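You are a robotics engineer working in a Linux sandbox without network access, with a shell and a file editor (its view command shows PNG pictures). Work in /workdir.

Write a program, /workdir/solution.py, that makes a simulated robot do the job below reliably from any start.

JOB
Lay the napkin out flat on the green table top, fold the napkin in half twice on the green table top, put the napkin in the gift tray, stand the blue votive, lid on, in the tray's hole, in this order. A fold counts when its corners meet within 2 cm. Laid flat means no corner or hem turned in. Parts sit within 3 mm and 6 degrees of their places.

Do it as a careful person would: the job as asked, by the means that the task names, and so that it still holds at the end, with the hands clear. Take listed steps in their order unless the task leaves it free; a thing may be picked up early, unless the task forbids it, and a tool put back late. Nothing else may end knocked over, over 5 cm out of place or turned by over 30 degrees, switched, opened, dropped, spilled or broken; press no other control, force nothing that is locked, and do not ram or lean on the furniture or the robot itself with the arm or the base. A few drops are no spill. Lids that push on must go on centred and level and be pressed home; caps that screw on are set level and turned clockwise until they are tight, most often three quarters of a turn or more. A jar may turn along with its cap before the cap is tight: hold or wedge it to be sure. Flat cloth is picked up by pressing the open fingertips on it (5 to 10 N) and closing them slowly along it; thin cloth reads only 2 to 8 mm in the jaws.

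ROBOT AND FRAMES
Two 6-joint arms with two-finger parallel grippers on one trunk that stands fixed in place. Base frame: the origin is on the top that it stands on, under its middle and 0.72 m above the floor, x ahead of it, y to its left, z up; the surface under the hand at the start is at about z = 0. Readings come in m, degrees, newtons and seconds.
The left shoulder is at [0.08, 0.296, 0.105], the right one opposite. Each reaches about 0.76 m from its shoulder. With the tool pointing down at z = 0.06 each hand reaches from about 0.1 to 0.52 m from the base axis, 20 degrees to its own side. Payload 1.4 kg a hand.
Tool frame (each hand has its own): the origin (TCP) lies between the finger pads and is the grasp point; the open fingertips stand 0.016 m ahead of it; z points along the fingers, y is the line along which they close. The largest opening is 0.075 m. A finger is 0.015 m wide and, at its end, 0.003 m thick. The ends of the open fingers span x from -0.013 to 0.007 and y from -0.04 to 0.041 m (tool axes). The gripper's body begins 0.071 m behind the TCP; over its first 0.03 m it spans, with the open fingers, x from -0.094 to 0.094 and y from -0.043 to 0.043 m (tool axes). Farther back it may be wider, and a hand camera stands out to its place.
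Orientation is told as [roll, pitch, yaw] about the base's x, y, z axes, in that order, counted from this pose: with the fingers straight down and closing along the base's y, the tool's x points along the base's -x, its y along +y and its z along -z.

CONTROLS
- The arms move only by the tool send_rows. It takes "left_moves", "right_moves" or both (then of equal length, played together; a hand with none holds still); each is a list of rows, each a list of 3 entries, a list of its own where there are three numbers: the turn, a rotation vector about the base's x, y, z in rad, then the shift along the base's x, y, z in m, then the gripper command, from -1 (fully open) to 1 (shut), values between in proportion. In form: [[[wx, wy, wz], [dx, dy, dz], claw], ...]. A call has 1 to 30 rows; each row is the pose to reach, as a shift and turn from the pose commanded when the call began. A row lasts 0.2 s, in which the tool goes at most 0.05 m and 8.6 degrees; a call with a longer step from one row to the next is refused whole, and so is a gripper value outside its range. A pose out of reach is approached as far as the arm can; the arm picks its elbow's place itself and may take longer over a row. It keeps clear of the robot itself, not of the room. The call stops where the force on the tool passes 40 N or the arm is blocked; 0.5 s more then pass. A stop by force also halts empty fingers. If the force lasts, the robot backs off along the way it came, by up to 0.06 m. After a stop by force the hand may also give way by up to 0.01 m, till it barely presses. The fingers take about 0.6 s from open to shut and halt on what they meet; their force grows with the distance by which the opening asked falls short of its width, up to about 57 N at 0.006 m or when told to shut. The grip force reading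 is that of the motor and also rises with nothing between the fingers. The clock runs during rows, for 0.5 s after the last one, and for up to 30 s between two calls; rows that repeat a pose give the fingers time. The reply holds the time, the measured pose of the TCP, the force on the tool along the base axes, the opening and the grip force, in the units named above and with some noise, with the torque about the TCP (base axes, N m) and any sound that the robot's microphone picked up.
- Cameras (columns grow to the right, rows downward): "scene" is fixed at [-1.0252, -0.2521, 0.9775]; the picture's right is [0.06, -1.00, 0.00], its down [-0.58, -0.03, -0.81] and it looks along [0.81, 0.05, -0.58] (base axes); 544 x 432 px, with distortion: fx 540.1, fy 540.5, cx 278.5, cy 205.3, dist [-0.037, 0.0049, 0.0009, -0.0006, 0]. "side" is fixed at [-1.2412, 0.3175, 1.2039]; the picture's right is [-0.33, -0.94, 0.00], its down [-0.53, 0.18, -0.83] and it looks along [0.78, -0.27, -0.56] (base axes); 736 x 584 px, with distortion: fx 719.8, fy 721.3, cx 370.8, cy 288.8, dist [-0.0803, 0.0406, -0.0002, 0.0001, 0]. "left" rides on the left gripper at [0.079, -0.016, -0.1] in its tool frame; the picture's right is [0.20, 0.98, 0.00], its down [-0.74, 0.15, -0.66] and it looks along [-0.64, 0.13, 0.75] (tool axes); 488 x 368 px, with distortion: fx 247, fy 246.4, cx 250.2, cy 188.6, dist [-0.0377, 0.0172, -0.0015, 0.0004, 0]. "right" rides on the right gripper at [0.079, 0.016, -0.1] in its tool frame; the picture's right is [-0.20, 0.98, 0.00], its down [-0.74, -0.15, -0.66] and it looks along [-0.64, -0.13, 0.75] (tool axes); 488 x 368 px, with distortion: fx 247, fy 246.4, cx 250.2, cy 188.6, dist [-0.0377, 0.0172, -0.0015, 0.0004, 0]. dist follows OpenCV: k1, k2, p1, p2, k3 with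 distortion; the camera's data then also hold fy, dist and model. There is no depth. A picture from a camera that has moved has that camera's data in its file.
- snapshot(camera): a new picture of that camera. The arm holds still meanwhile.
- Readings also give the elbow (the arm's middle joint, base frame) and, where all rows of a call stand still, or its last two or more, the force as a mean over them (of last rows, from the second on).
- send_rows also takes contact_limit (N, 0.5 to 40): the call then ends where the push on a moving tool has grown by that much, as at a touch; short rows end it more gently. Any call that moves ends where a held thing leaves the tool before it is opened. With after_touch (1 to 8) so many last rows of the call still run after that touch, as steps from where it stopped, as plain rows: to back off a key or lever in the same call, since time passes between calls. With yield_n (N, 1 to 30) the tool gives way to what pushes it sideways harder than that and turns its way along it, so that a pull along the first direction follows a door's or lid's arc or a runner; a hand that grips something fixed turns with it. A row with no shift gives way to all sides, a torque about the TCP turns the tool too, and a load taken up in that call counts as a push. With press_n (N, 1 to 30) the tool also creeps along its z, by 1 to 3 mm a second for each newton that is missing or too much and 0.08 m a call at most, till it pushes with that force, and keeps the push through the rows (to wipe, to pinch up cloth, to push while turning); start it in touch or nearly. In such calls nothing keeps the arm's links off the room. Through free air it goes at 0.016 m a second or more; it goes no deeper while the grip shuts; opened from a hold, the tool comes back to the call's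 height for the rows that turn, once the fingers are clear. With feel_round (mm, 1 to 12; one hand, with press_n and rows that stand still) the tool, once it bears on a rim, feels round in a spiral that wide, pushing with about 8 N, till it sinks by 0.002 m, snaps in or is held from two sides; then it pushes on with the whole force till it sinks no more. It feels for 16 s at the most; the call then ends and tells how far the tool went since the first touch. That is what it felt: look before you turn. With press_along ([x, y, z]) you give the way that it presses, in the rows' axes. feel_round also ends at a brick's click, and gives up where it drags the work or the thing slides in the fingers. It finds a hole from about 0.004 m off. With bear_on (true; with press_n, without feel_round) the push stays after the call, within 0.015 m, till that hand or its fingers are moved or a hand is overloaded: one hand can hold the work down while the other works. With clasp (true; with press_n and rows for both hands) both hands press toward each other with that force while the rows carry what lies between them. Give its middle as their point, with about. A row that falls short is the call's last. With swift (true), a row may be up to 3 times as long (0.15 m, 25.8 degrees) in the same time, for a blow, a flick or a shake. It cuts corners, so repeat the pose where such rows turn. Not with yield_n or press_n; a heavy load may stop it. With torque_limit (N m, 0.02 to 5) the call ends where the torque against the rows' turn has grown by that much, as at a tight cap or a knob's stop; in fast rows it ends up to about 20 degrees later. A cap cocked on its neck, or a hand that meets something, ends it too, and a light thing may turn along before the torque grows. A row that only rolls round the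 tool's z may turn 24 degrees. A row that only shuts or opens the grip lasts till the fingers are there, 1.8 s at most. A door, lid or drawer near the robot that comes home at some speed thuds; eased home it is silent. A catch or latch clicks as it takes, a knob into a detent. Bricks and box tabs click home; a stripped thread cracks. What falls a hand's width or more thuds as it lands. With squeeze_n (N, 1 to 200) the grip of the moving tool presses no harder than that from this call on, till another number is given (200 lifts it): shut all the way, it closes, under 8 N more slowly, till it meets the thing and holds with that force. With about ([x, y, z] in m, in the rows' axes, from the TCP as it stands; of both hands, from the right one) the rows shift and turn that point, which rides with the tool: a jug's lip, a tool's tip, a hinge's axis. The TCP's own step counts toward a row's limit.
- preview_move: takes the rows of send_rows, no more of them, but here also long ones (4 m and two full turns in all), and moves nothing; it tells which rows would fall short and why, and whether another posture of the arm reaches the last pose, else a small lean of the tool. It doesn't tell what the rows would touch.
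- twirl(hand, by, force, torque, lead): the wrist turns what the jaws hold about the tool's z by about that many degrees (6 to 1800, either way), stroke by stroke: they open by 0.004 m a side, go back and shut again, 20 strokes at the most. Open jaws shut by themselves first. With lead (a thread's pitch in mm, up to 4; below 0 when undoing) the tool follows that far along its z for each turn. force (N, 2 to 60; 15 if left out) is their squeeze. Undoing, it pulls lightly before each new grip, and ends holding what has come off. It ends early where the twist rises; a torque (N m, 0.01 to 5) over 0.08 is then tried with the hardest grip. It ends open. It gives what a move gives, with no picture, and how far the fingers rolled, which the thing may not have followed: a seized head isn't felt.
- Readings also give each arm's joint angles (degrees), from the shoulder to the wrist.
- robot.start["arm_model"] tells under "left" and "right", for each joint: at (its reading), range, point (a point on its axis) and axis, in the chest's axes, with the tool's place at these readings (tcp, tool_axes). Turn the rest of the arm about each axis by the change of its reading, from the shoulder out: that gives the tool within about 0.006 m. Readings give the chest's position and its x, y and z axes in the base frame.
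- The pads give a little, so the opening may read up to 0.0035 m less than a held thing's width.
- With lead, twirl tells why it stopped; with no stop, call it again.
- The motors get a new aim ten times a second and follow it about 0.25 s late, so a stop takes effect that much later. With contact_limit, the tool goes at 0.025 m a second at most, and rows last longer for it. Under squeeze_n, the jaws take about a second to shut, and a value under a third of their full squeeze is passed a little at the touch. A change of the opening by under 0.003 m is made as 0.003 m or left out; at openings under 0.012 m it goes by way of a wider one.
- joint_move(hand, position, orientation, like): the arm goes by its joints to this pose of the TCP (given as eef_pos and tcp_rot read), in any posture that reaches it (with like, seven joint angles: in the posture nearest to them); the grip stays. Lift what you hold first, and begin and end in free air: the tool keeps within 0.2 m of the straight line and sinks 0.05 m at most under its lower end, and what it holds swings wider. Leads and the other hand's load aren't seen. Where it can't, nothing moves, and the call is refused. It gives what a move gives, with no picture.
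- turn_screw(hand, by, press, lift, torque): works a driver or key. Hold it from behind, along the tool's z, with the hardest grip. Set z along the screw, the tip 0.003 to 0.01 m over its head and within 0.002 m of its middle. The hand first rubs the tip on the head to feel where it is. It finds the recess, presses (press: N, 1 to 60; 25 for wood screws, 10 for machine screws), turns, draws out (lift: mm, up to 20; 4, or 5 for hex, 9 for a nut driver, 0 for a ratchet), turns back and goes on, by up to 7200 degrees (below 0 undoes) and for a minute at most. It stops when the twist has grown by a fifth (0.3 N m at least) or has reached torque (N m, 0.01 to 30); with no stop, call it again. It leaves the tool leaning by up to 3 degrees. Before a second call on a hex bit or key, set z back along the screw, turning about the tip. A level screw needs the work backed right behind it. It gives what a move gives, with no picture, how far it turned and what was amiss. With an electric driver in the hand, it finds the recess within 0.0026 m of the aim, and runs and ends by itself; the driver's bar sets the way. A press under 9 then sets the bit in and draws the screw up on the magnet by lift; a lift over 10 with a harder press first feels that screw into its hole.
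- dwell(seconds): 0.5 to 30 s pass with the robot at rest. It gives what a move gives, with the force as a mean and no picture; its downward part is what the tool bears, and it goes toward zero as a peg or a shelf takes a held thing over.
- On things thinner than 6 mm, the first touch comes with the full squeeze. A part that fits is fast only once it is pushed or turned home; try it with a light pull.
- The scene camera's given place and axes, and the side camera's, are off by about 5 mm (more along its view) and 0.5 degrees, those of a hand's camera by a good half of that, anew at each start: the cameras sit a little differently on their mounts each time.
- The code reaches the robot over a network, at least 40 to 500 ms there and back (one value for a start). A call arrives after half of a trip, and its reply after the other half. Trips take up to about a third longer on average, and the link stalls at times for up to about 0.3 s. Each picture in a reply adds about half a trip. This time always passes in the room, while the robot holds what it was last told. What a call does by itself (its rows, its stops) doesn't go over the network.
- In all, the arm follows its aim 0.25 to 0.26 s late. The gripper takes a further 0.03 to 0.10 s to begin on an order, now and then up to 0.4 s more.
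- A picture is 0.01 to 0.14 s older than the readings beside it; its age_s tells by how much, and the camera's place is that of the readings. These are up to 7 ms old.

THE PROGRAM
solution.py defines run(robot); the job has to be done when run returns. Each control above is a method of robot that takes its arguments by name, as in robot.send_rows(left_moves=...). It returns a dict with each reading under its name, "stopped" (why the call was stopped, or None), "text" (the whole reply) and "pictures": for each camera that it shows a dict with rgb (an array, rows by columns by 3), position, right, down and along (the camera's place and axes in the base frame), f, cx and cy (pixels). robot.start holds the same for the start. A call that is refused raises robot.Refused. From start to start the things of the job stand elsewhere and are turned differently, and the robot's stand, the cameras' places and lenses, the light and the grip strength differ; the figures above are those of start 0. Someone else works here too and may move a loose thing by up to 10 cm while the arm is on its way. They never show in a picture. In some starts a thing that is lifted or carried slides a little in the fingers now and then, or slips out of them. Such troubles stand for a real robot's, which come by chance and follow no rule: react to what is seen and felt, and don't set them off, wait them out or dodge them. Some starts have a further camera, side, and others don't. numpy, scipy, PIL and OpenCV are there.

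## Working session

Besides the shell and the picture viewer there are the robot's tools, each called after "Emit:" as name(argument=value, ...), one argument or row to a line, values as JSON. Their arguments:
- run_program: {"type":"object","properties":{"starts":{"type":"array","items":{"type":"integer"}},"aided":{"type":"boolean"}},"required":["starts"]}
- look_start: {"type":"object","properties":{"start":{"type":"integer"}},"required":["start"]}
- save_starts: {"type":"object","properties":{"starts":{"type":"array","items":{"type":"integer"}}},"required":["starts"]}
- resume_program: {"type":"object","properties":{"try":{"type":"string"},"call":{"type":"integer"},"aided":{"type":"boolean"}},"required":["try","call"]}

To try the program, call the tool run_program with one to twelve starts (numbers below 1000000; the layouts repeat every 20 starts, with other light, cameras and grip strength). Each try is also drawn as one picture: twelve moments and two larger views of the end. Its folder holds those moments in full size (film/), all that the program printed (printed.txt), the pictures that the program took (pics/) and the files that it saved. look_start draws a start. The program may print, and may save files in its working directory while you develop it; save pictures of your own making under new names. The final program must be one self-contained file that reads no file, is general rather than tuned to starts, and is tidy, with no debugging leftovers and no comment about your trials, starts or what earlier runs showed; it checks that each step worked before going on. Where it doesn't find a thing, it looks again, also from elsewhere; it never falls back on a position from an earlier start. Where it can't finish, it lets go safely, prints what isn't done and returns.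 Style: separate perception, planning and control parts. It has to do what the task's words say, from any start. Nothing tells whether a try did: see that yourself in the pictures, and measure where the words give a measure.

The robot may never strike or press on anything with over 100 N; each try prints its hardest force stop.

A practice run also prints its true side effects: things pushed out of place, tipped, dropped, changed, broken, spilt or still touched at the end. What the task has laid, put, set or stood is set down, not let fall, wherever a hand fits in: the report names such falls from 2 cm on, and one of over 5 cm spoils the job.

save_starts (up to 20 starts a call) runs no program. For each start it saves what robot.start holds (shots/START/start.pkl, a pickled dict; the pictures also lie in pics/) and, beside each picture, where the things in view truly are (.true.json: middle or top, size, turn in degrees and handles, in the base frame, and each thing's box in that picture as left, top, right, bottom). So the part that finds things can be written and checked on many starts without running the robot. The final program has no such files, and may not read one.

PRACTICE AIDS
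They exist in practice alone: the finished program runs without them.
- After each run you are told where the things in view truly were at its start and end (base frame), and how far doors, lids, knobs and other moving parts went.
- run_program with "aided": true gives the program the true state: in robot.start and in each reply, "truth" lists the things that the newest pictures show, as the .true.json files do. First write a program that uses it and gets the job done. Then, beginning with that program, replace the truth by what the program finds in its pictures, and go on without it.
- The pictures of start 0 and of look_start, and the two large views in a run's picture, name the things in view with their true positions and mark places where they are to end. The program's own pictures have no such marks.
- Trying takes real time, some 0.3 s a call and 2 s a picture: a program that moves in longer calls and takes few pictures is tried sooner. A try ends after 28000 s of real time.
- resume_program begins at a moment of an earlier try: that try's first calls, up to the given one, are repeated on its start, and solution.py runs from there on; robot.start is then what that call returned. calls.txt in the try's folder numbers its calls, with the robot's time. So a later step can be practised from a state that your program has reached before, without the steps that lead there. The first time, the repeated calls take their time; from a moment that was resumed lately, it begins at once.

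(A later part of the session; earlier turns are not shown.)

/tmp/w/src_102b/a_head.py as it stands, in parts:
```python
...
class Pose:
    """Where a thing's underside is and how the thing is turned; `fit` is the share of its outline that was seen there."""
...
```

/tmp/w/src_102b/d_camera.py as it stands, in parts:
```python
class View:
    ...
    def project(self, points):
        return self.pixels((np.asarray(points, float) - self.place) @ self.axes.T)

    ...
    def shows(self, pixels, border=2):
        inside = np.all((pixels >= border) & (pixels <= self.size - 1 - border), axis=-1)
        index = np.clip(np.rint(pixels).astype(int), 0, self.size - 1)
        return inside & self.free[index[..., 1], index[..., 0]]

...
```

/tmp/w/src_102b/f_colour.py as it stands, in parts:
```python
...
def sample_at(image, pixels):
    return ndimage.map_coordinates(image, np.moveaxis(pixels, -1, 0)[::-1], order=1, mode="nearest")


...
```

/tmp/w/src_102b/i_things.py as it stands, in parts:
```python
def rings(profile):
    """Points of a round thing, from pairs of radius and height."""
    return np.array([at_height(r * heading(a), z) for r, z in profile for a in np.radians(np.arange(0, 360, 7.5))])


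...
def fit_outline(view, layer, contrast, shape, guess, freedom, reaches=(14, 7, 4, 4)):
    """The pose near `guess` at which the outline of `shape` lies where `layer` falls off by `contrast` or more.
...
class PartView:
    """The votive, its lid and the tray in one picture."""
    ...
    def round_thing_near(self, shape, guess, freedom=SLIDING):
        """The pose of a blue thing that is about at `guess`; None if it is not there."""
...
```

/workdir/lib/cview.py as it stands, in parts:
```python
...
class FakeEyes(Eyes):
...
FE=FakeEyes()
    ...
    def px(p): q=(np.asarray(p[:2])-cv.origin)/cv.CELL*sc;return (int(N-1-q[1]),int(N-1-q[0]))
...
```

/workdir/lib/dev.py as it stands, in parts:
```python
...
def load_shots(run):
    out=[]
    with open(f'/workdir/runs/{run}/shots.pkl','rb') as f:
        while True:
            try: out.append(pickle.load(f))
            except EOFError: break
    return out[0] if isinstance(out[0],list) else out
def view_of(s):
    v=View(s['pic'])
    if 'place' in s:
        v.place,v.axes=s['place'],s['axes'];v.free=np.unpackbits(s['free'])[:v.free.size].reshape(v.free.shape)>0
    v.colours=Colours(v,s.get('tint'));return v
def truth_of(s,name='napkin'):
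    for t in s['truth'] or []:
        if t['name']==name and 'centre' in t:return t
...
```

```bash
cd /workdir; cat src/i_things.py; cat src/k_partplan.py; for s in 200 187 203; do echo == $s; cut -c1-170 runs/103_start$s/log.txt | head -40; done
```

```text
def rings(profile):
    """Points of a round thing, from pairs of radius and height."""
    return np.array([at_height(r * heading(a), z) for r, z in profile for a in np.radians(np.arange(0, 360, 7.5))])


VOTIVE_RADIUS, VOTIVE_HEIGHT, LID_SEAT = 0.027, 0.054, 0.048      # the lid's underside stands at LID_SEAT
FIN_RADIUS, FIN_THICKNESS, FIN_MIDDLE = 0.012, 0.0076, 0.018
TRAY_SIZE, TRAY_FLOOR = np.array([0.29, 0.21, 0.028]), 0.005      # the tray's x points to the end with the hole
HOLE_RADIUS, HOLE_MIDDLE = 0.028, np.array([0.1025, 0.0, 0.024])
BED_MIDDLE, BED_SIZE = np.array([-0.037, 0.0, TRAY_FLOOR]), np.array([0.202, 0.196])

VOTIVE = rings([(0.017, 0.0), (0.0225, 0.005), (VOTIVE_RADIUS, 0.019), (VOTIVE_RADIUS, VOTIVE_HEIGHT)])
LID = rings([(VOTIVE_RADIUS, 0.007), (VOTIVE_RADIUS, 0.011)])
SUNK_VOTIVE = rings([(VOTIVE_RADIUS, 0.018), (VOTIVE_RADIUS, VOTIVE_HEIGHT)])       # what shows of it in the hole
SHUT_VOTIVE = np.vstack([SUNK_VOTIVE, LID + UP * (LID_SEAT - 0.001)])
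HOLE = rings([(HOLE_RADIUS, 0.0)])
TRAY = np.array(list(itertools.product((-0.5, 0.5), (-0.5, 0.5), (0.0, 1.0)))) * TRAY_SIZE


def support(point, tray):
    """The height at which a thing at that point would stand."""
    x, y, _ = (point - tray.place) @ tray.axes
    if abs(x) > TRAY_SIZE[0] / 2 or abs(y) > TRAY_SIZE[1] / 2:
        return 0.0
    if np.hypot(x - HOLE_MIDDLE[0], y) < 0.012:
        return TRAY_FLOOR
    return HOLE_MIDDLE[2] if x > BED_MIDDLE[0] + BED_SIZE[0] / 2 else TRAY_FLOOR + 4 * LAYER


def outline_samples(pixels, step=3.0):
    """Places along the convex hull of the pixels: the two pixels that each lies between, and how far along."""
    hull = cv2.convexHull(pixels.astype(np.float32), returnPoints=False)[:, 0]
    after = np.roll(hull, -1)
    arc = np.r_[0, np.cumsum(np.linalg.norm(pixels[after] - pixels[hull], axis=1))]
    spots = np.linspace(0, arc[-1], int(np.clip(arc[-1] / step, 24, 400)), endpoint=False)
    piece = np.searchsorted(arc, spots, side="right") - 1
    return hull[piece], after[piece], ((spots - arc[piece]) / np.diff(arc)[piece])[:, None]


def fit_outline(view, layer, contrast, shape, guess, freedom, reaches=(14, 7, 4, 4)):
    """The pose near `guess` at which the outline of `shape` lies where `layer` falls off by `contrast` or more.
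    Each row of `freedom` is a likely shift and turn of the thing, in the base's axes."""
    def posed(x):
        change = x @ freedom
        return Pose(guess.place + change[:3], turn(change[3:]) @ guess.axes)

    x, fit = np.zeros(len(freedom)), 0.0
    for reach in reaches:
        pixels = view.project(posed(x).at(shape))
        first, second, share = outline_samples(pixels)
        spots, along = pixels[first] * (1 - share) + pixels[second] * share, pixels[second] - pixels[first]
        outward = np.c_[along[:, 1], -along[:, 0]] / np.linalg.norm(along, axis=1, keepdims=True)
        steps = np.arange(-reach - 3, reach + 3.1, 0.5)
        lines = spots[:, None] + steps[:, None] * outward[:, None]
        profiles = sample_at(layer, lines)
        falls = (profiles[:, :-12] - profiles[:, 12:]) * view.shows(lines[:, :-12]) * view.shows(lines[:, 12:])
        best = np.argmax(falls * (1 - 0.3 * np.abs(steps[6:-6]) / reach), axis=1)
        seen = view.shows(lines[:, ::4]).all(1)
        used = falls[np.arange(len(best)), best] > contrast
        if used.sum() < 12 or seen.sum() < 12:
            return Pose(guess.place, guess.axes)
        window = np.take_along_axis(profiles, best[:, None] + np.arange(13), axis=1)
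        edges = np.sum(spots * outward, 1) + steps[best + 6] + half_way(window, np.arange(-3, 3.1, 0.5))

        def misses(x):
            pixels = view.project(posed(x).at(shape))
            return np.sum((pixels[first] * (1 - share) + pixels[second] * share) * outward, 1) - edges

        for _ in range(5):
            miss = misses(x)
            slopes = np.array([misses(x + 0.01 * e) - miss for e in np.eye(len(x))]).T / 0.01
            weights = used * 40 / used.sum() / (1 + (miss / (0.2 * reach)) ** 2)
            x = x - np.linalg.solve(slopes.T * weights @ slopes + np.eye(len(x)), slopes.T @ (weights * miss) + x)
        fit = np.sum((np.abs(misses(x)) < 1.5) & used & seen) / max(seen.sum(), 0.4 * len(seen))
    return Pose(posed(x).place, posed(x).axes, float(fit))


def silhouette(view, points, margin=0):
    mask = np.zeros(view.free.shape, np.uint8)
    cv2.fillConvexPoly(mask, cv2.convexHull(np.rint(view.project(points)).astype(np.int32)), 1)
    return ndimage.binary_dilation(mask, iterations=margin) if margin else mask > 0


class PartView:
    """The votive, its lid and the tray in one picture."""

    BLUE, CONTRAST = 0.2, 0.07
    SLIDING = np.eye(6)[:3] * [0.02, 0.02, 0.003, 0, 0, 0]      # the height is as uncertain as the camera's

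    def __init__(self, view, open_table):
        self.view, self.open_table = view, open_table
        self.blue = view.colours.blue - view.colours.red
        balanced = view.rgb.astype(np.float32) / np.exp([view.colours.tint[0], 0.0, view.colours.tint[1]])
        level = np.percentile(view.colours.light[view.free], 60)
        self.coolness = cv2.GaussianBlur(balanced[..., 2] - balanced[..., 0], (0, 0), 0.7) / level
        self.darkness = -view.colours.light / level

    def _on_table(self, mask, z):
        """The part of the mask that may show something at height z over the table."""
        mask = mask & self.view.free & (self.view.colours.light > 25)
        if mask.any():
            mask[mask] = self.open_table(self.view.on_level(np.argwhere(mask)[:, ::-1], z), UP)
        return mask

    def hide(self, shape, pose):
        self.view.free = self.view.free & ~silhouette(self.view, pose.at(shape), margin=3)

    def _blue_middles(self):
        """The pixels deepest inside blue patches. A patch counts with its convex hull, as the open votive shows as a broken ring."""
        blue = self._on_table(self.blue > self.BLUE, 0.02)
        labels, hulls = ndimage.label(ndimage.binary_dilation(blue, iterations=2))[0] * blue, np.zeros(blue.shape, np.uint8)
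        for label in np.unique(labels)[1:]:
            cv2.fillConvexPoly(hulls, cv2.convexHull(np.argwhere(labels == label)[:, ::-1].astype(np.int32)), 1)
        depth = ndimage.distance_transform_edt(hulls)
        for _ in range(5):
            row, column = np.unravel_index(np.argmax(depth), depth.shape)
            if depth[row, column] > 2.5:
                cv2.circle(depth, (int(column), int(row)), int(1.4 * depth[row, column]), 0, -1)
                yield column, row

    def blue_places(self):
        """Where on the table the largest blue patches lie."""
        return [self.view.on_level(pixel, 0.02)[0] for pixel in itertools.islice(self._blue_middles(), 3)]

    def round_thing(self, shape, tray):
        """The best place for a blue thing of that shape that stands on the table or the tray; None if there is none."""
        middle, found = (shape[:, 2].min() + shape[:, 2].max()) / 2, []
        for pixel in self._blue_middles():
            z = support(self.view.on_level(pixel, middle + HOLE_MIDDLE[2])[0], tray)
            found.append(self.round_thing_near(shape, Pose(at_height(self.view.on_level(pixel, z + middle)[0], z))))
        return max(filter(None, found), key=lambda pose: pose.fit, default=None)

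    def round_thing_near(self, shape, guess, freedom=SLIDING):
        """The pose of a blue thing that is about at `guess`; None if it is not there."""
        pose = fit_outline(self.view, self.coolness, self.CONTRAST, shape, guess, freedom)
        is_open = shape is VOTIVE or shape is SUNK_VOTIVE
        top = pose.at(rings([(0.004, 0.0), (0.012, 0.0)]) + UP * (0.044 if is_open else shape[:, 2].max()))
        pixels = self.view.project(top)
        pixels = pixels[self.view.shows(pixels)]
        waxen = np.mean(sample_at(self.blue, pixels) < 0.5 * self.BLUE) > 0.3 if len(pixels) > 20 else is_open
        return pose if pose.fit > 0.6 and waxen == is_open else None

    def held(self, shape, guess, closing):
        """The pose of a thing between the jaws, where it may have slid, or turned about the line of closing."""
        pivot = guess.at(UP * (FIN_MIDDLE if shape is LID else 0.04))
        across = unit(np.cross(closing, guess.axes[:, 2]))
        freedom = np.array([[*across * 0.008, 0, 0, 0], [*guess.axes[:, 2] * 0.004, 0, 0, 0], [*closing * 0.002, 0, 0, 0],
                            [*np.cross(closing, guess.place - pivot) * 0.2, *closing * 0.2]])
        return self.round_thing_near(shape, guess, freedom)

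    def fin_yaw(self, lid):
        """The direction of the lid's fin, by the edges that its two faces make in the picture."""
        light = np.log(self.view.rgb.astype(np.float32).sum(2) + 20)
        arc = np.radians(np.arange(-45, 226, 9))
        face = np.c_[FIN_RADIUS * np.cos(arc), np.zeros(len(arc)), FIN_MIDDLE + FIN_RADIUS * np.sin(arc)]
        yaws, strength = np.radians(np.arange(0, 180, 4)), []
        for yaw in yaws:
            pose = Pose(lid.place, turn(UP * yaw))
            levels = np.array([sample_at(light, self.view.project(pose.at(face + [0, y, 0]))) for y in np.arange(-0.0075, 0.0076, 0.001)])
            steps = np.abs(ndimage.uniform_filter1d(levels[2:] - levels[:-2], 7, axis=1)).mean(1)
            strength.append(steps[:6].max() + steps[-6:].max())
        return float(yaws[np.argmax(ndimage.gaussian_filter1d(strength, 1.5, mode="wrap"))])

    def tray(self, guess=None):
        """The tray's pose, near the guess if there is one; None if it is not seen."""
        guess = guess or self._rough_tray()
        if guess is None:
            return None
        freedom = np.vstack([self.SLIDING, [0, 0, 0, 0, 0, 0.1]])
        pose = fit_outline(self.view, -self.coolness, self.CONTRAST, TRAY, guess, freedom, (24, 12, 6, 4))
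        return pose if pose.fit > 0.5 else None

    def _rough_tray(self):
        colours = self.view.colours
        wooden = self._on_table((colours.red > 0.2) & (colours.blue < -0.3 * colours.red), TRAY_SIZE[2])
        pixels = np.argwhere(largest_part(ndimage.binary_opening(wooden, iterations=2)))[::3, ::-1]
        if len(pixels) < 100:
            return None
        middle, size, angle = cv2.minAreaRect(self.view.on_level(pixels, 0.02)[:, :2].astype(np.float32) * 1000)
        yaw = np.radians(angle) + (size[1] > size[0]) * np.pi / 2
        poses = [Pose(at_height(middle, 0.0) / 1000, turn(UP * (yaw + half))) for half in (0.0, np.pi)]
        poses = [self.tray(pose) or pose for pose in poses]
        return max(poses, key=self._hole_contrast)

    def _hole_contrast(self, tray):
        inner, outer = (self.view.project(tray.at(HOLE * scale + HOLE_MIDDLE)) for scale in (0.8, 1.2))
        darker = (sample_at(self.darkness, inner) - sample_at(self.darkness, outer))[self.view.shows(inner) & self.view.shows(outer)]
        return np.percentile(darker, 30) if len(darker) > 15 else 0.03

    def napkin_points(self, z):
        """A point at that height for each pixel that shows the napkin's colour."""
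        pixels = np.argwhere(ndimage.binary_opening(self._on_table(self.view.colours.orange, z)))[:, ::-1]
        return self.view.on_level(pixels, z) if len(pixels) else np.zeros((0, 3))

    def holds_napkin(self, tray):
        """Whether the napkin is seen in the tray's compartment, and nowhere else."""
        points = (self.napkin_points(0.013) - tray.place) @ tray.axes - BED_MIDDLE
        return len(points) > 1500 and np.mean(np.abs(points[:, :2]) > BED_SIZE / 2 + 0.002) < 0.01

    def hole(self, tray):
        """The middle of the hole's rim; None if it is not seen."""
        pose = fit_outline(self.view, self.darkness, self.CONTRAST, HOLE, Pose(tray.at(HOLE_MIDDLE)), 0.2 * self.SLIDING, (6, 4, 4))
        return pose if pose.fit > 0.7 else None
def cheapest_posture(arm, tips, axes, costs, rise, neighbour=None):
    """Of these fingertip places and tool axes, the cheapest that the arm reaches with room to spare, also `rise`
    higher: its cost and joint angles. The cost is infinite if there is none."""
    outward = at_height(heading(arm.facing(tips.mean(0))), 0.0)
    (q, reached), (above, reached_above) = arm.reach(tips, axes), arm.reach(tips + UP * rise + 0.006 * outward, axes)
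    room = np.minimum(arm.clearance(q, neighbour), arm.clearance(above, neighbour))
    costs = costs + 0.3 * (q[:, 5] / np.radians(100)) ** 4 + 20 * np.maximum(0.02 - room, 0)
    costs = np.where(reached & reached_above & (room > 0), costs, np.inf)
    return float(costs.min()), q[np.argmin(costs)]


def grip_tips(shape, pose, axes):
    """Where the fingertips go to hold the lid by its fin, or the votive by its sides."""
    height, depth = (FIN_MIDDLE, 0.003) if shape is LID else (0.04, 0.007)
    return pose.place + UP * height + axes[..., 2] * (depth - 0.6 * FINGER_WIDTH * np.abs(axes[..., 2, :1]))


def part_grip(arm, shape, pose, fin_yaw=None):
    """The cost and the joint angles of the best grip on the lid or the votive."""
    yaws = YAWS if fin_yaw is None else YAWS + fin_yaw
    yaw, lean = (x.ravel() for x in np.meshgrid(yaws, np.radians([0, 10, -10, 20, -20, 30, -30, 40, -40])))
    axes = turn(yaw[:, None] * UP) @ TOOL_DOWN @ turn(lean[:, None] * [0.0, 1.0, 0.0])
    askew = 0.0 if fin_yaw is None else np.abs(wrap(yaw - fin_yaw, np.pi))
    costs = (lean / np.radians(25)) ** 2 + np.where(askew < np.radians(50), (askew / np.radians(20)) ** 2, np.inf)
    return cheapest_posture(arm, grip_tips(shape, pose, axes), axes, costs, 0.035)


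def upright_axes(held, yaw):
    """Tool axes of about that yaw with which a thing stands upright that is `held` in the tool's frame."""
    axes = turn(np.asarray(yaw)[..., None] * UP) @ TOOL_DOWN
    own_up = axes @ held.axes[:, 2]
    return turn(np.cross(own_up, UP) * np.arccos(np.clip(own_up[..., 2:], -1, 1))
                / (np.linalg.norm(own_up[..., :2], axis=-1, keepdims=True) + 1e-9)) @ axes


def part_placing(arm, held, place, roll):
    """The cost and the joint angles with which a held thing stands upright at `place`, the wrist's roll near `roll`."""
    axes = upright_axes(held, YAWS)
    costs = 0.1 * np.abs(wrap(YAWS - arm.facing(place) - roll))
    return cheapest_posture(arm, place - axes @ held.place, axes, costs, 0.04)
== 200
   found tray t6 #3 [211, -671, 5] tip [189, -708, 251] 0.0749 lid [8, -628, 15] 0 dle [38, -537, 27] 0
   found votive t10 #6 [40, -537, 4] tip [9, -533, 127] 0.0749 lid [8, -628, 15] 0 dle [38, -537, 27] 0
   took t22 #12 [0, 0, 35] tip [37, -539, 37] 0.0528 lid [8, -628, 15] 0 dle [38, -537, 27] 0
   lowered t28 #16 ([-1, -1, 33], [210, -569, 5]) tip [210, -568, 74] 0.0528 lid [8, -628, 15] 0 dle [209, -566, 67] 1
   seated t34 #18 (True, -1) tip [208, -568, 38] 0.0525 lid [8, -628, 15] 0 dle [209, -566, 67] 1
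   found tray t42 #22 [213, -677, 5] tip [148, -686, 299] 0.0746 lid [8, -628, 15] 0 dle [209, -566, 32] 0
   found votive t58 #33 [213, -573, 7] tip [180, -605, 123] 0.0746 lid [8, -628, 15] 0 dle [209, -566, 32] 0
   took t70 #39 [-2, 0, 33] tip [210, -568, 37] 0.0525 lid [8, -628, 15] 0 dle [209, -566, 32] 0
   carry failed t70 #39 None tip [210, -568, 37] 0.0525 lid [8, -628, 15] 0 dle [209, -566, 32] 0
   carry failed t70 #39 None tip [210, -568, 37] 0.0525 lid [8, -628, 15] 0 dle [209, -566, 32] 0
   carry failed t70 #39 None tip [210, -568, 37] 0.0525 lid [8, -628, 15] 0 dle [209, -566, 32] 0
   set back t79 #43 None tip [211, -570, 106] 0.0749 lid [8, -628, 15] 0 dle [209, -566, 32] 0
   found tray t84 #45 [213, -678, 5] tip [148, -713, 284] 0.0749 lid [8, -628, 15] 0 dle [211, -568, 32] 0
   found votive t89 #49 [216, -575, 8] tip [204, -598, 136] 0.0749 lid [8, -628, 15] 0 dle [211, -568, 32] 0
   took t102 #55 [-1, 0, 34] tip [213, -568, 38] 0.0525 lid [8, -628, 15] 0 dle [211, -568, 32] 0
   carry failed t102 #55 None tip [213, -568, 38] 0.0525 lid [8, -628, 15] 0 dle [211, -568, 32] 0
   carry failed t102 #55 None tip [213, -568, 38] 0.0525 lid [8, -628, 15] 0 dle [211, -568, 32] 0
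   carry failed t102 #55 None tip [213, -568, 38] 0.0525 lid [8, -628, 15] 0 dle [211, -568, 32] 0
   set back t114 #61 None tip [210, -569, 107] 0.0746 lid [8, -628, 15] 0 dle [211, -568, 32] 0
   found tray t119 #63 [211, -680, 6] tip [131, -728, 278] 0.0746 lid [8, -628, 15] 0 dle [211, -568, 32] 0
   found votive t124 #67 [216, -572, 10] tip [190, -607, 140] 0.0746 lid [8, -628, 15] 0 dle [211, -568, 32] 0
   took t136 #73 [0, 0, 35] tip [212, -569, 40] 0.0525 lid [8, -628, 15] 0 dle [211, -568, 32] 0
   carry failed t136 #73 None tip [212, -569, 40] 0.0525 lid [8, -628, 15] 0 dle [211, -568, 32] 0
   carry failed t136 #73 None tip [212, -569, 40] 0.0525 lid [8, -628, 15] 0 dle [211, -568, 32] 0
   carry failed t136 #73 None tip [212, -569, 40] 0.0525 lid [8, -628, 15] 0 dle [211, -568, 32] 0
   set back t148 #79 None tip [213, -571, 107] 0.0746 lid [8, -628, 15] 0 dle [211, -568, 32] 0
   found tray t152 #81 [214, -678, 7] tip [157, -696, 274] 0.0746 lid [8, -628, 15] 0 dle [212, -567, 32] 0
UNFINISHED the votive would not go into the hole
END 0 t163 #85
== 187
   found tray t6 #3 [206, -671, -2] tip [135, -718, 228] 0.0749 lid [12, -777, 15] 0 dle [50, -543, 27] 0
   found votive t9 #6 [53, -538, 3] tip [28, -553, 143] 0.0749 lid [12, -777, 15] 0 dle [50, -543, 27] 0
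   took t17 #11 None tip [53, -543, 156] 0.0749 lid [12, -777, 15] 0 dle [78, -473, 27] 0
   found tray t22 #13 [208, -674, 2] tip [108, -648, 312] 0.0749 lid [12, -777, 15] 0 dle [78, -473, 27] 0
   found votive t27 #17 [76, -475, 1] tip [28, -561, 133] 0.0749 lid [12, -777, 15] 0 dle [78, -473, 27] 0
   took t38 #23 [1, 0, 33] tip [76, -476, 33] 0.0533 lid [12, -777, 15] 0 dle [78, -473, 27] 0
   lowered t42 #25 ([1, 0, 33], None) tip [210, -573, 80] 0.0518 lid [12, -777, 15] 0 dle [200, -566, 55] 0
   lowered t44 #27 ([1, 0, 33], None) tip [209, -573, 79] 0.0518 lid [12, -777, 15] 0 dle [200, -566, 55] 0
   lowered t46 #29 ([1, 0, 33], None) tip [209, -573, 79] 0.0518 lid [12, -777, 15] 0 dle [200, -566, 55] 0
   set back t57 #34 None tip [69, -461, 104] 0.0749 lid [12, -777, 15] 0 dle [200, -566, 55] 0
   found tray t62 #36 [211, -674, 3] tip [164, -698, 310] 0.0749 lid [12, -777, 15] 0 dle [79, -468, 27] 89
   found votive t105 #67 [9, -778, 1] tip [61, -467, 136] 0.0749 lid [12, -777, 15] 0 dle [79, -468, 27] 89
   took t115 #72 None tip [12, -780, 156] 0.0749 lid [12, -777, 15] 0 dle [79, -468, 27] 89
   found tray t118 #74 [206, -673, 2] tip [176, -623, 265] 0.0749 lid [12, -777, 15] 0 dle [79, -468, 27] 89
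UNFINISHED the votive was not found
END 0 t186 #119
== 203
   found tray t4 #3 [211, -675, 0] tip [195, -644, 228] 0.075 lid [50, -790, 15] 0 dle [23, -599, 27] 0
   found votive t6 #6 [24, -603, 2] tip [71, -596, 129] 0.075 lid [50, -790, 15] 0 dle [23, -599, 27] 0
   took t15 #11 None tip [23, -606, 154] 0.075 lid [50, -790, 15] 0 dle [42, -654, 27] 0
   found tray t19 #13 [211, -675, 2] tip [125, -643, 296] 0.075 lid [50, -790, 15] 0 dle [54, -689, 27] 0
   found votive t25 #17 [56, -698, -1] tip [-16, -587, 135] 0.075 lid [50, -790, 15] 0 dle [54, -689, 27] 0
   took t38 #23 [0, 0, 36] tip [56, -694, 36] 0.053 lid [50, -790, 15] 0 dle [54, -689, 27] 0
   ! send_rows 41.1 stopped in row 12 (right hand): the held thing left the tool; the commanded pose is now the measured one []
   go: stopped in row 12 (right hand): the held thing left the tool {'r': [162, -611, 83]}
   carry failed t41 #24 None tip [162, -611, 83] 0.0231 lid [50, -790, 15] 0 dle [54, -689, 27] 0
   set back t44 #26 None tip [161, -611, 153] 0.075 lid [50, -790, 15] 0 dle [54, -689, 27] 0
   found tray t49 #28 [211, -676, 2] tip [163, -699, 278] 0.075 lid [50, -790, 15] 0 dle [154, -676, 32] 89
UNFINISHED the votive was not found
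END 0 t121 #83
```

```bash
cd /workdir; ls runs/103_start200/pics | tail -32 | grep png | tr '\n' ' '; echo; ls runs/103_start200/ runs/103_start187/ | tr '\n' ' '; cat /tmp/w/pics.py; cat /tmp/w/vt.py | head -40; sed -n 70,120p lib/exp.py
```

```text
038_right.png 041_right.png 045_right.png 048_right.png 057_right.png 060_right.png 062_right.png 066_right.png 069_right.png 081_right.png 083_right.png 085_right.png 089_right.png 091_right.png 103_right.png 105_right.png 
runs/103_start187/: calls.txt film film.png log.txt pics printed.txt shots.pkl solution.py  runs/103_start200/: calls.txt film film.png log.txt pics printed.txt shots.pkl solution.py import sys;sys.path.insert(0,'/workdir/lib')
from dev import *
"""pics.py RUN:tagprefix[:last N] ..."""
ims=[]
for a in sys.argv[2:]:
    p=a.split(':');S=[s for s in load_shots(p[0]) if s['tag'].startswith(p[1])]
    if len(p)>2:S=S[slice(*[int(x) if x else None for x in p[2].split(',')])]
    for s in S:
        im=cv2.resize(s['pic']['rgb'],(488,368));cv2.putText(im,f"{p[0][-3:]} {s['tag']} {s['cam']} t{s['state']['clock']:.0f}",(4,16),0,.5,(255,255,0),1);ims.append(im)
n=int(sys.argv[1]);ims+=[ims[0]*0]*(-len(ims)%n)
cv2.imwrite('/workdir/view/a.png',np.vstack([np.hstack(ims[i:i+n]) for i in range(0,len(ims),n)])[...,::-1])
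import sys;sys.path.insert(0,'/workdir/lib')
from dev import *
from cview import FE
import json
tray=Pose([.21,-.67,0],turn(UP*np.pi/2));res={}
for st in range(185,197):
    for s in load_shots(f'102_start{st}'):
        if s['tag'] in('findv','findl','start','seat') and s['cam']!='left':
            v=view_of(s);P=PartView(v,FE.open_table);V,Ld=truth_of(s,'votive candle'),truth_of(s,'votive lid')
            if not V or not Ld:continue
            if s['tag']=='seat':
                if V['centre'][0]>.2:p=P.round_thing_near(SHUT_VOTIVE,Pose([.21,-.567,.005]));print(st,'shut',p and ((1000*(p.place-V['centre']+UP*.027)).round(),round(p.fit,2)),end='; ')
                continue
            if Ld['centre'][2]>.02:continue
            for name,shape,T in(('v',VOTIVE,V),('l',LID,Ld)):
                p=P.round_thing(shape,tray);c=np.array(T['centre'])
                r='ok' if p and np.linalg.norm((p.place-c)[:2])<.03 else 'WRONG' if p else 'hint' if any(np.linalg.norm((x-c)[:2])<.05 for x in P.blue_places()) else 'vis' if v.shows(v.project(c)[None])[0] else 'hidden'
                res.setdefault((name,s['cam'],r),[]).append(st)
print()
for k in sorted(res):print(k,len(res[k]),res[k] if k[2]!='ok' else '')
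    def top(r,stages,**k):
        if k.get('rest')==5 and J.diagnose:
            e.tag='hang'+str(n[0]-1);e.picture('scene');e.tag='close';T=K.get('kin');T and log('   hang',mm(T['own_corners']),'gap',mm(H.gap()),m.reply['left_opening'],m.reply['right_opening'])
    J.diagnose=True;wrapm(H,'through',top)
    def pr(r,moves,force,**k):
        for h in moves:
            if 'squeeze_n' in k and not H.holds_cloth(h):
                log('   EMPTY',h,'tilt',tilt(h),mm(m.tip(h)[0]),m.reply[h+'_opening'],m.reply[h+'_force'])
                if J.diagnose:e.tag='empty';e.picture(h);e.tag='close'
    wrapm(H,'press',pr)
    wrapm(H,'gather',lambda r,g,*a:log('GATHER',g.hand,mm(g.start.place),mm(g.shift),clock()))
    wrapm(H,'wipe',lambda r,w,*a:log('WIPE',w.hand,mm(w.start.place),mm(w.stroke),'lean %.0f'%np.degrees(np.arcsin(w.start.axes[2,0])),clock()))
    wrapm(J,'smooth',None,lambda M,f:f and log('FLAWS',[(mm(x.vertex),mm(x.depth)) for x in f]))
    wrapm(H,'streak',lambda r,*a:log(' streak done',r,clock()),lambda h,*a:log('STREAK',h))
    wrapm(H,'fold',lambda r,*a:log(' fold done',r,clock()),lambda *a:log('FOLD',clock()))
    wrapm(H,'deliver',lambda r,*a:log(' deliver done',r,clock()),lambda *a:log('DELIVER',clock()))
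    wrapm(H,'through',lambda r,st,**k:r or 'contact_limit' in k or log('   through failed',m.reply['left_opening'],m.reply['right_opening'],mm(m.tip(L)[0]),mm(m.tip(Rr)[0])))
    def gl(r,goals,*a,**k):
        if r and 'contact_limit' not in k:log('   go:',r[:60],{h[0]:mm(m.aim(h)[0]) for h in goals})
        if k.get('contact_limit')==7:log('   stretch',bool(r),mm(m.tip(L)[0]-m.tip(Rr)[0]),m.reply['left_force'],m.reply['right_force'])
    wrapm(m,'go',gl);wrapm(m,'travel',lambda r,h,*a,**k:r and log('   travel:',list(h),r[:60]))
    def st(tag,r=None):log('  ',tag,clock(),r,'tip',mm(m.tip(Rr)[0]),m.reply['right_opening'],*[f"{k} {mm(K[k]['centre'])} {K[k].get('tilt')}" for k in('lid','dle') if k in K])
    wrapm(P,'search',lambda r,name,*a:st('found '+name,mm(r[0].place)),lambda name,*a:setattr(e,'tag','find'+name[0]))
    wrapm(P,'take',lambda r,*a:st('took',r and mm(r.place)),lambda *a:setattr(e,'tag','take'))
    wrapm(P,'carry',lambda r,*a:r or st('carry failed'))
    wrapm(P,'lower',lambda r,*a:st('lowered',(mm(r[0].place),None if r[1] is None else mm(r[1]))),lambda *a:setattr(e,'tag','lower'))
    wrapm(P,'seat',lambda r,h,held,place,*a:st('seated',(r,mm(P.height(h,held)-place[2]))),lambda *a:setattr(e,'tag','seat'))
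    wrapm(P,'set_back',lambda r,*a:st('set back'))
    def dn(r,count):
        T=K.get('kin');Q=T and np.array(T['own_corners'])
        log('DONE',count,clock(),*([T['lies_open'],'gaps',fold_gaps(Q),'spread',spread_of(Q),mm(Q)] if T else []))
    wrapm(J,'done',dn)
    def pit(r,*a):
        T=K.get('kin');log(' in tray',r,clock(),*([spread_of(np.array(T['own_corners'])),mm(T['own_corners'])] if T else []))
    wrapm(J,'put_in_tray',pit)
    return J
```

```bash
cd /workdir; cat > /tmp/w/ih.py <<'EOF'
import sys;sys.path.insert(0,'/workdir/lib')
from dev import *
from cview import FE
ims=[]
for st in (200,201,202,204,217,218,213,189):
    S=[s for s in load_shots(f'103_start{st}')]
    for i,s in enumerate(S):
        V=truth_of(s,'votive candle')
        if s['tag']=='findt' and V and V['centre'][0]>.2 and S[i-1]['tag']=='findt':
            v=view_of(s);P=PartView(v,FE.open_table);g=Pose(np.array([.211,-.570,.005]))
            p=fit_outline(v,P.coolness,P.CONTRAST,SUNK_VOTIVE,g,P.SLIDING)
            top=p.at(rings([(0.004,0),(0.012,0)])+UP*.044);px=v.project(top);px=px[v.shows(px)]
            print(st,i,(1000*v.place).round(),(1000*p.place).round(),round(p.fit,2),len(px),np.mean(sample_at(P.blue,px)<.1).round(2),np.median(sample_at(P.blue,px)).round(2))
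            im=s['pic']['rgb'].copy();cv2.polylines(im,[cv2.convexHull(np.rint(v.project(p.at(SUNK_VOTIVE))).astype(np.int32))],True,(255,0,0),1);ims.append(im);break
for st,tag in((187,'lower'),(203,'take')):
    S=[s for s in load_shots(f'103_start{st}') if s['tag']==tag];ims+=[S[0 if st==187 else -1]['pic']['rgb']]
ims+=[[s for s in load_shots('103_start187') if s['tag']=='take'][-3]['pic']['rgb']]
n=4;ims=[cv2.resize(i,(488,368)) for i in ims];ims+=[ims[0]*0]*(-len(ims)%n)
cv2.imwrite('/workdir/view/a.png',np.vstack([np.hstack(ims[i:i+n]) for i in range(0,len(ims),n)])[...,::-1])
EOF
python3 /tmp/w/ih.py
```

```text
200 12 [ 221. -782.  260.] [ 214. -573.    6.] 1.0 96 1.0 -0.03
201 12 [ 212. -770.  268.] [ 218. -571.    5.] 0.62 0 nan nan
202 18 [ 202. -766.  257.] [ 208. -566.    7.] 1.0 70 1.0 -0.03
204 15 [ 210. -760.  264.] [ 212. -570.    6.] 1.0 96 1.0 -0.0
217 13 [ 236. -782.  259.] [ 217. -565.    3.] 1.0 79 1.0 -0.02
218 11 [ 207. -770.  269.] [ 207. -562.    4.] 0.98 96 1.0 -0.03
213 12 [ 222. -773.  264.] [ 209. -567.    5.] 1.0 96 1.0 -0.04
189 14 [ 216. -755.  266.] [ 207. -560.    7.] 1.0 61 1.0 -0.03
numpy/_core/fromnumeric.py:3860: RuntimeWarning: Mean of empty slice.
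  return _methods._mean(a, axis=axis, dtype=dtype,
numpy/_core/_methods.py:144: RuntimeWarning: invalid value encountered in scalar divide
  ret = ret.dtype.type(ret / rcount)
numpy/_core/_methods.py:144: RuntimeWarning: invalid value encountered in divide
  ret = ret.dtype.type(ret / rcount)
```

View /workdir/view/a.png

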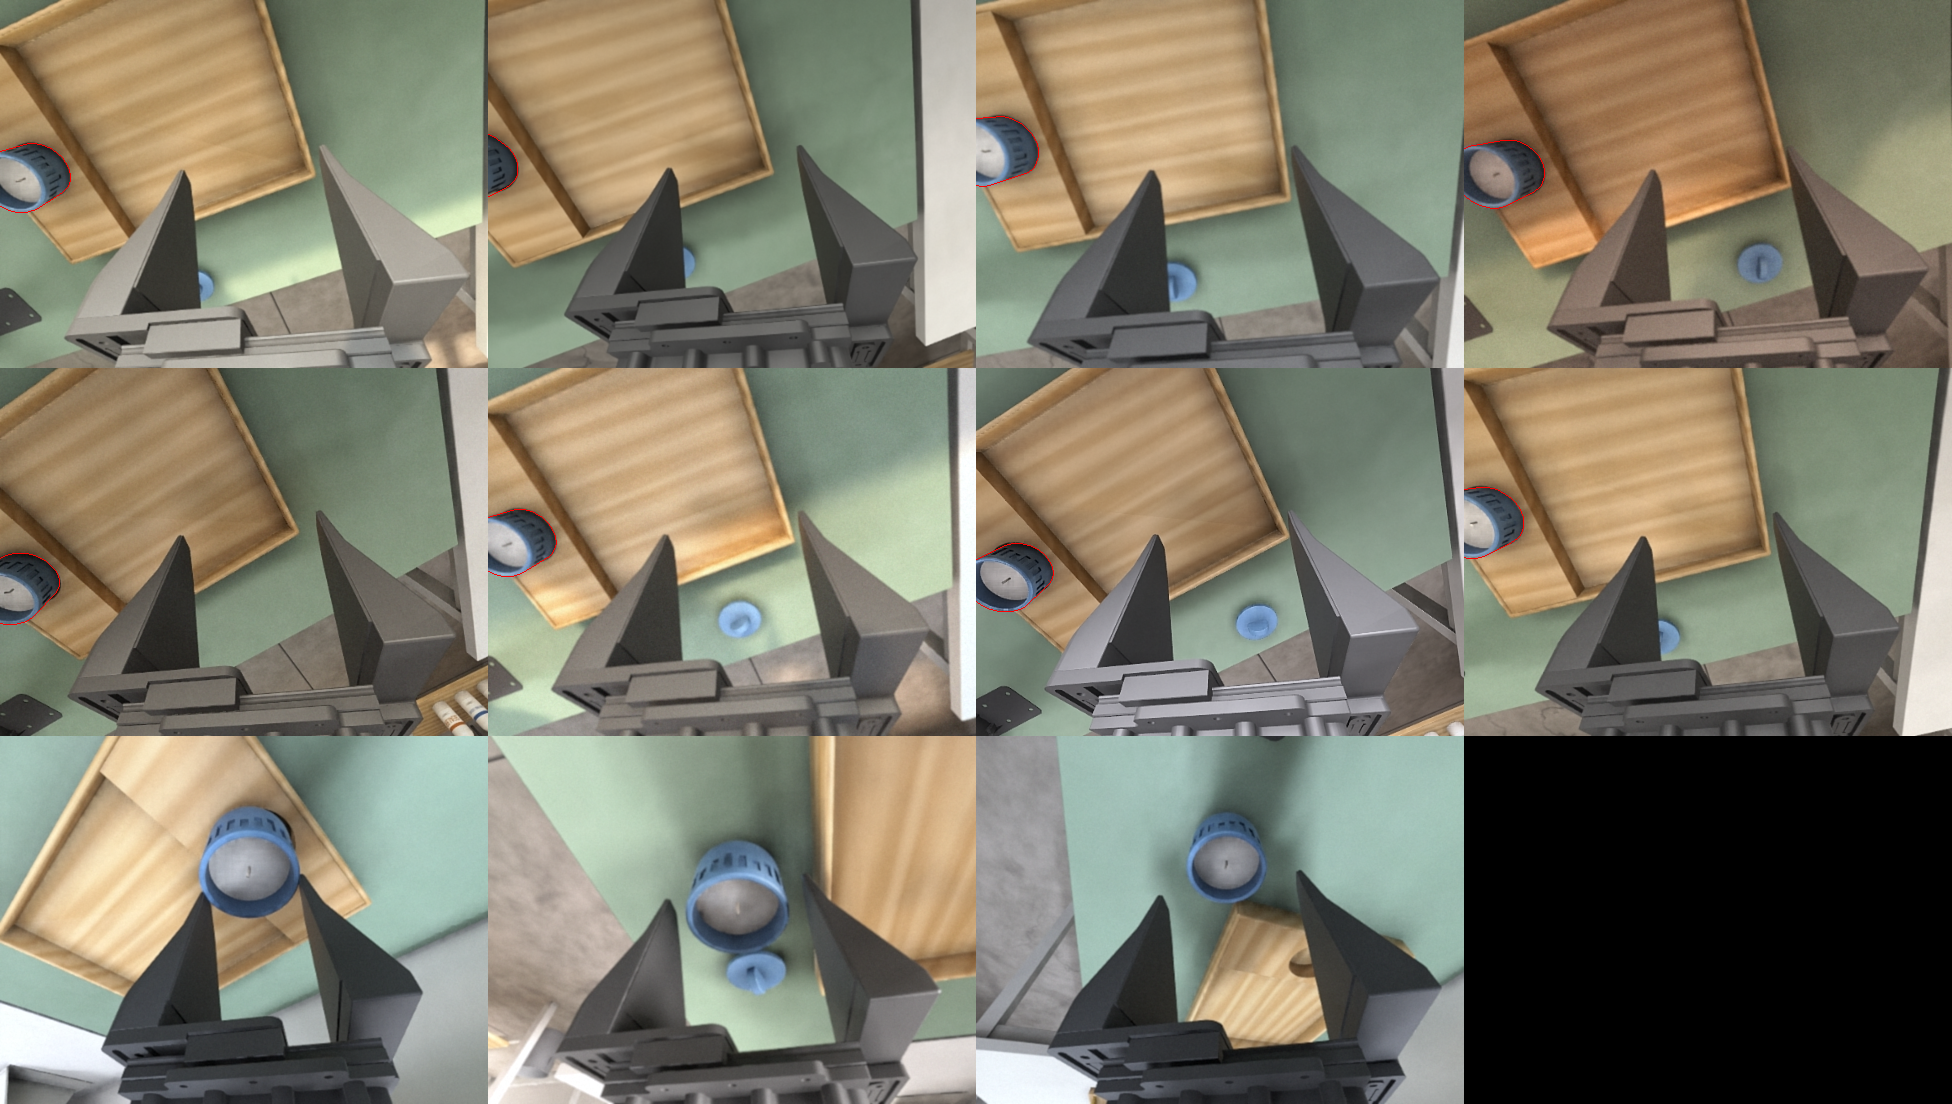

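```bash
cd /workdir; cat > /tmp/w/ih.py <<'EOF'
import sys;sys.path.insert(0,'/workdir/lib')
from dev import *
from cview import FE
ims=[]
for st in (200,202,204,217):
    S=[s for s in load_shots(f'103_start{st}')]
    i0=[i for i,s in enumerate(S) if s['tag']=='findt' and truth_of(s,'votive candle') and truth_of(s,'votive candle')['centre'][0]>.2][0]
    for i in range(i0-1,i0+3):
            s=S[i]
            v=view_of(s);P=PartView(v,FE.open_table);g=Pose(np.array([.211,-.570,.005]))
            p=fit_outline(v,P.coolness,P.CONTRAST,SUNK_VOTIVE,g,P.SLIDING)
            print(st,i,s['tag'],(1000*v.place).round(),(1000*p.place).round(),round(p.fit,2),bool(P.round_thing_near(SUNK_VOTIVE,g)))
            im=s['pic']['rgb'].copy();cv2.polylines(im,[cv2.convexHull(np.rint(v.project(p.at(SUNK_VOTIVE))).astype(np.int32))],True,(255,0,0),1);ims.append(im)
n=4;ims=[cv2.resize(i,(366,276)) for i in ims];ims+=[ims[0]*0]*(-len(ims)%n)
cv2.imwrite('/workdir/view/a.png',np.vstack([np.hstack(ims[i:i+n]) for i in range(0,len(ims),n)])[...,::-1])
EOF
python3 /tmp/w/ih.py 2>/dev/null; cat src/e_viewplan.py src/h_eyes.py; grep -n "def disc_points" -A5 src/*.py
```

```text
200 10 lower [ 179. -488.  187.] [ 213. -579.    8.] 0.35 False
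200 11 findt [ 164. -647.  434.] [ 213. -572.    7.] 1.0 True
200 12 findt [ 221. -782.  260.] [ 214. -573.    6.] 1.0 True
200 13 findv [  48. -543.  265.] [ 211. -570.    5.] 0.0 False
202 16 lower [ 180. -486.  184.] [ 207. -578.    9.] 0.38 False
202 17 findt [ 123. -588.  413.] [ 211. -566.    4.] 1.0 True
202 18 findt [ 202. -766.  257.] [ 208. -566.    7.] 1.0 True
202 19 findv [  50. -509.  266.] [ 211. -570.    5.] 0.0 False
204 13 lower [ 140. -539.  193.] [ 210. -571.    3.] 0.53 False
204 14 findt [ 217. -676.  412.] [ 213. -571.    6.] 1.0 True
204 15 findt [ 210. -760.  264.] [ 212. -570.    6.] 1.0 True
204 16 findv [  50. -473.  264.] [ 211. -570.    5.] 0.0 False
217 11 lower [ 255. -490.  188.] [ 209. -576.    9.] 0.39 False
217 12 findt [ 165. -642.  426.] [ 219. -568.    6.] 1.0 True
217 13 findt [ 236. -782.  259.] [ 217. -565.    3.] 1.0 True
217 14 findv [  78. -487.  268.] [ 211. -570.    5.] 0.0 False
def disc_points(centre, radius, z=0.0):
    ring = [np.asarray(centre[:2]) + r * heading(a) for r, n in ((radius, 12), (radius / 2, 6))
            for a in np.linspace(0, 2 * np.pi, n, endpoint=False)]
    return np.array([at_height(p, z) for p in ring + [centre]])


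def best_lookout(arm, camera, targets, q_now, neighbour, lowest=0.10, sharp=900.0):
    """Joint angles from which the hand's camera sees most of `targets`, large and from above.
    `neighbour` holds the other arm's balls, which may also block the sight;
    `sharp` is the resolution in pixels a metre beyond which nothing is gained."""
    chain, view = arm.chain, camera.model
    free = camera.free_pixels(FULL_OPENING, margin=9).astype(np.uint8)
    free[[0, -1]], free[:, [0, -1]] = 0, 0
    room = cv2.distanceTransform(free, cv2.DIST_L2, 3) - cv2.distanceTransform(1 - free, cv2.DIST_L2, 3)
    mount_place, mount_axes = camera.mount()

    def worth(q):
        position, axes = chain.pose(q)
        position = position + arm.base
        place = position + axes @ mount_place
        sight = targets - place[:, None]
        pixels = view.pixels(sight @ axes @ mount_axes.T)
        index = np.clip(np.rint(pixels).astype(int), 0, view.size - 1)
        inside = room[index[..., 1], index[..., 0]] - np.abs(pixels - index).sum(-1)
        distance = np.linalg.norm(sight, axis=2)
        steep = np.clip(-sight[..., 2] / distance, 0, 1)
        quality = np.minimum(view.lens[0, 0] * steep / distance / sharp, 1.0) ** 0.6 * steep
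        reach = np.einsum("nbk,ntk->nbt", neighbour - place[:, None], sight / distance[..., None])
        aside = np.sum((neighbour - place[:, None]) ** 2, -1)[..., None] - reach ** 2
        blocked = np.any((aside < chain.ball_radius[:, None] ** 2) & (reach > 0) & (reach < distance[:, None]), axis=1)
        value = np.mean(quality * ~blocked * np.clip(inside / 14, 0, 1) + 0.001 * np.minimum(inside, 0).clip(-200), 1)
        low = np.minimum((position + axes @ TIP)[:, 2] - 0.04 * np.abs(axes[:, 2, 1]), place[:, 2] - 0.03)
        tight = np.maximum.reduce([0.015 - arm.clearance(q, neighbour), lowest - low,
                                   0.1 * (axes[:, 2, 2] + 0.45), np.zeros(len(q))])
        return value - 20 * tight - 0.02 * np.abs(q - q_now).max(1)

    random = np.random.default_rng(0)
    low, high = arm.limits()
    low, high = low + 0.03, high - 0.03
    middle = arm.guess(targets.mean(0)) + np.radians([0, -10, -15, 0, 0, 0])
    pool = np.clip(middle + random.normal(size=(2500, 6)) * np.radians([30, 25, 25, 20, 25, 70]), low, high)
    for spread in (14, 9, 6, 4, 2.5, 1.5):
        best = pool[np.argsort(-np.concatenate([worth(part) for part in np.array_split(pool, 1 + len(pool) // 500)]))[:16]]
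        scatter = random.normal(size=(480, 6)) * np.radians(spread) * [0.7, 0.7, 0.7, 1, 1, 2]
        pool = np.vstack([best, np.clip(np.repeat(best, 30, 0) + scatter, low, high)])
    return pool[np.argmax(worth(pool))]
class Eyes:
    """Takes pictures and hands them on with true camera poses, colours and the robot masked out."""

    def __init__(self, motion, start):
        self.motion = motion
        self.tints = {}
        self.scene = self._prepare("scene", start["pictures"]["scene"])
        extent = table_extent(self.scene, self.scene.colours)
        self.room = Room(extent[1] - 0.02, [arm.chain.foot for arm in motion.arms.values()])
        self.cameras = {}
        for hand, arm in motion.arms.items():
            arm.room = self.room
            self.cameras[hand] = HandCamera(View(start["pictures"][hand]), *arm.chain.pose(motion.read_joints(hand)))
        self.calibration = Calibration(motion.arms, self.cameras, extent)
        for hand in HANDS:
            self._prepare(hand, start["pictures"][hand])

    def _prepare(self, camera, picture):
        view, motion = View(picture), self.motion
        if camera in HANDS:
            opening = float(motion.reading(camera, "opening"))
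            view.free = self.cameras[camera].free_pixels(opening)
        view.colours = Colours(view, self.tints[camera]) if camera in self.tints else Colours(view, self.tints.get("scene"), 0.25)
        self.tints[camera] = view.colours.tint
        if camera in HANDS:
            q = self.calibration.joints_of(camera, motion.read_joints(camera), view)
            self.calibration.add_picture(camera, q, opening, view, view.colours)
            if len(self.calibration.sightings) > 2:
                self.room.table_back = self.calibration.extent[1]
        for hand, arm in motion.arms.items():
            seen = arm.chain.ball_link < (3 if hand == camera else 6)
            view.cover_balls(arm.chain.state(motion.joints(hand), arm.base)[4][seen], arm.chain.ball_radius[seen])
        return view

    def picture(self, camera):
        return self._prepare(camera, self.motion.robot.snapshot(camera=camera)["pictures"][camera])

    def look(self, targets, **wishes):
        """Takes each hand to where it sees its targets well, and returns their views."""
        motion = self.motion
        postures = {h: motion.aimed_joints(h) for h in HANDS}
        for hand, points in targets.items():
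            neighbour = motion.arms[OTHER[hand]].balls(postures[OTHER[hand]])
            postures[hand] = best_lookout(motion.arms[hand], self.cameras[hand], points, motion.joints(hand), neighbour, **wishes)
        motion.travel({h: postures[h] for h in targets}, FULL_OPENING)
        return [self.picture(h) for h in targets]

    def open_table(self, points, eye):
        """Which points lie on the table, and are not hidden from `eye` by the mast or the arms' feet."""
        x, y = points[..., 0], points[..., 1]
        x0, x1, y0, y1 = self.calibration.extent
        free = (x > x0 + 0.005) & (x < x1 - 0.005) & (y > y0 + 0.005) & (y < y1 - 0.005)
        for arm in self.motion.arms.values():
            free &= (np.abs(x - arm.chain.foot[0]) > 0.039) | (np.abs(y - arm.chain.foot[1]) > 0.104)
        for z in (0.0, 0.02, 0.04):
            shadow = eye[:2] * z / (z - eye[2])
            free &= np.hypot(x - shadow[0], y - shadow[1]) > (Room.MAST_FOOT_RADIUS + 0.003) * eye[2] / (eye[2] - z)
        return free
src/e_viewplan.py:1:def disc_points(centre, radius, z=0.0):
src/e_viewplan.py-2-    ring = [np.asarray(centre[:2]) + r * heading(a) for r, n in ((radius, 12), (radius / 2, 6))
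src/e_viewplan.py-3-            for a in np.linspace(0, 2 * np.pi, n, endpoint=False)]
src/e_viewplan.py-4-    return np.array([at_height(p, z) for p in ring + [centre]])
src/e_viewplan.py-5-
src/e_viewplan.py-6-
```

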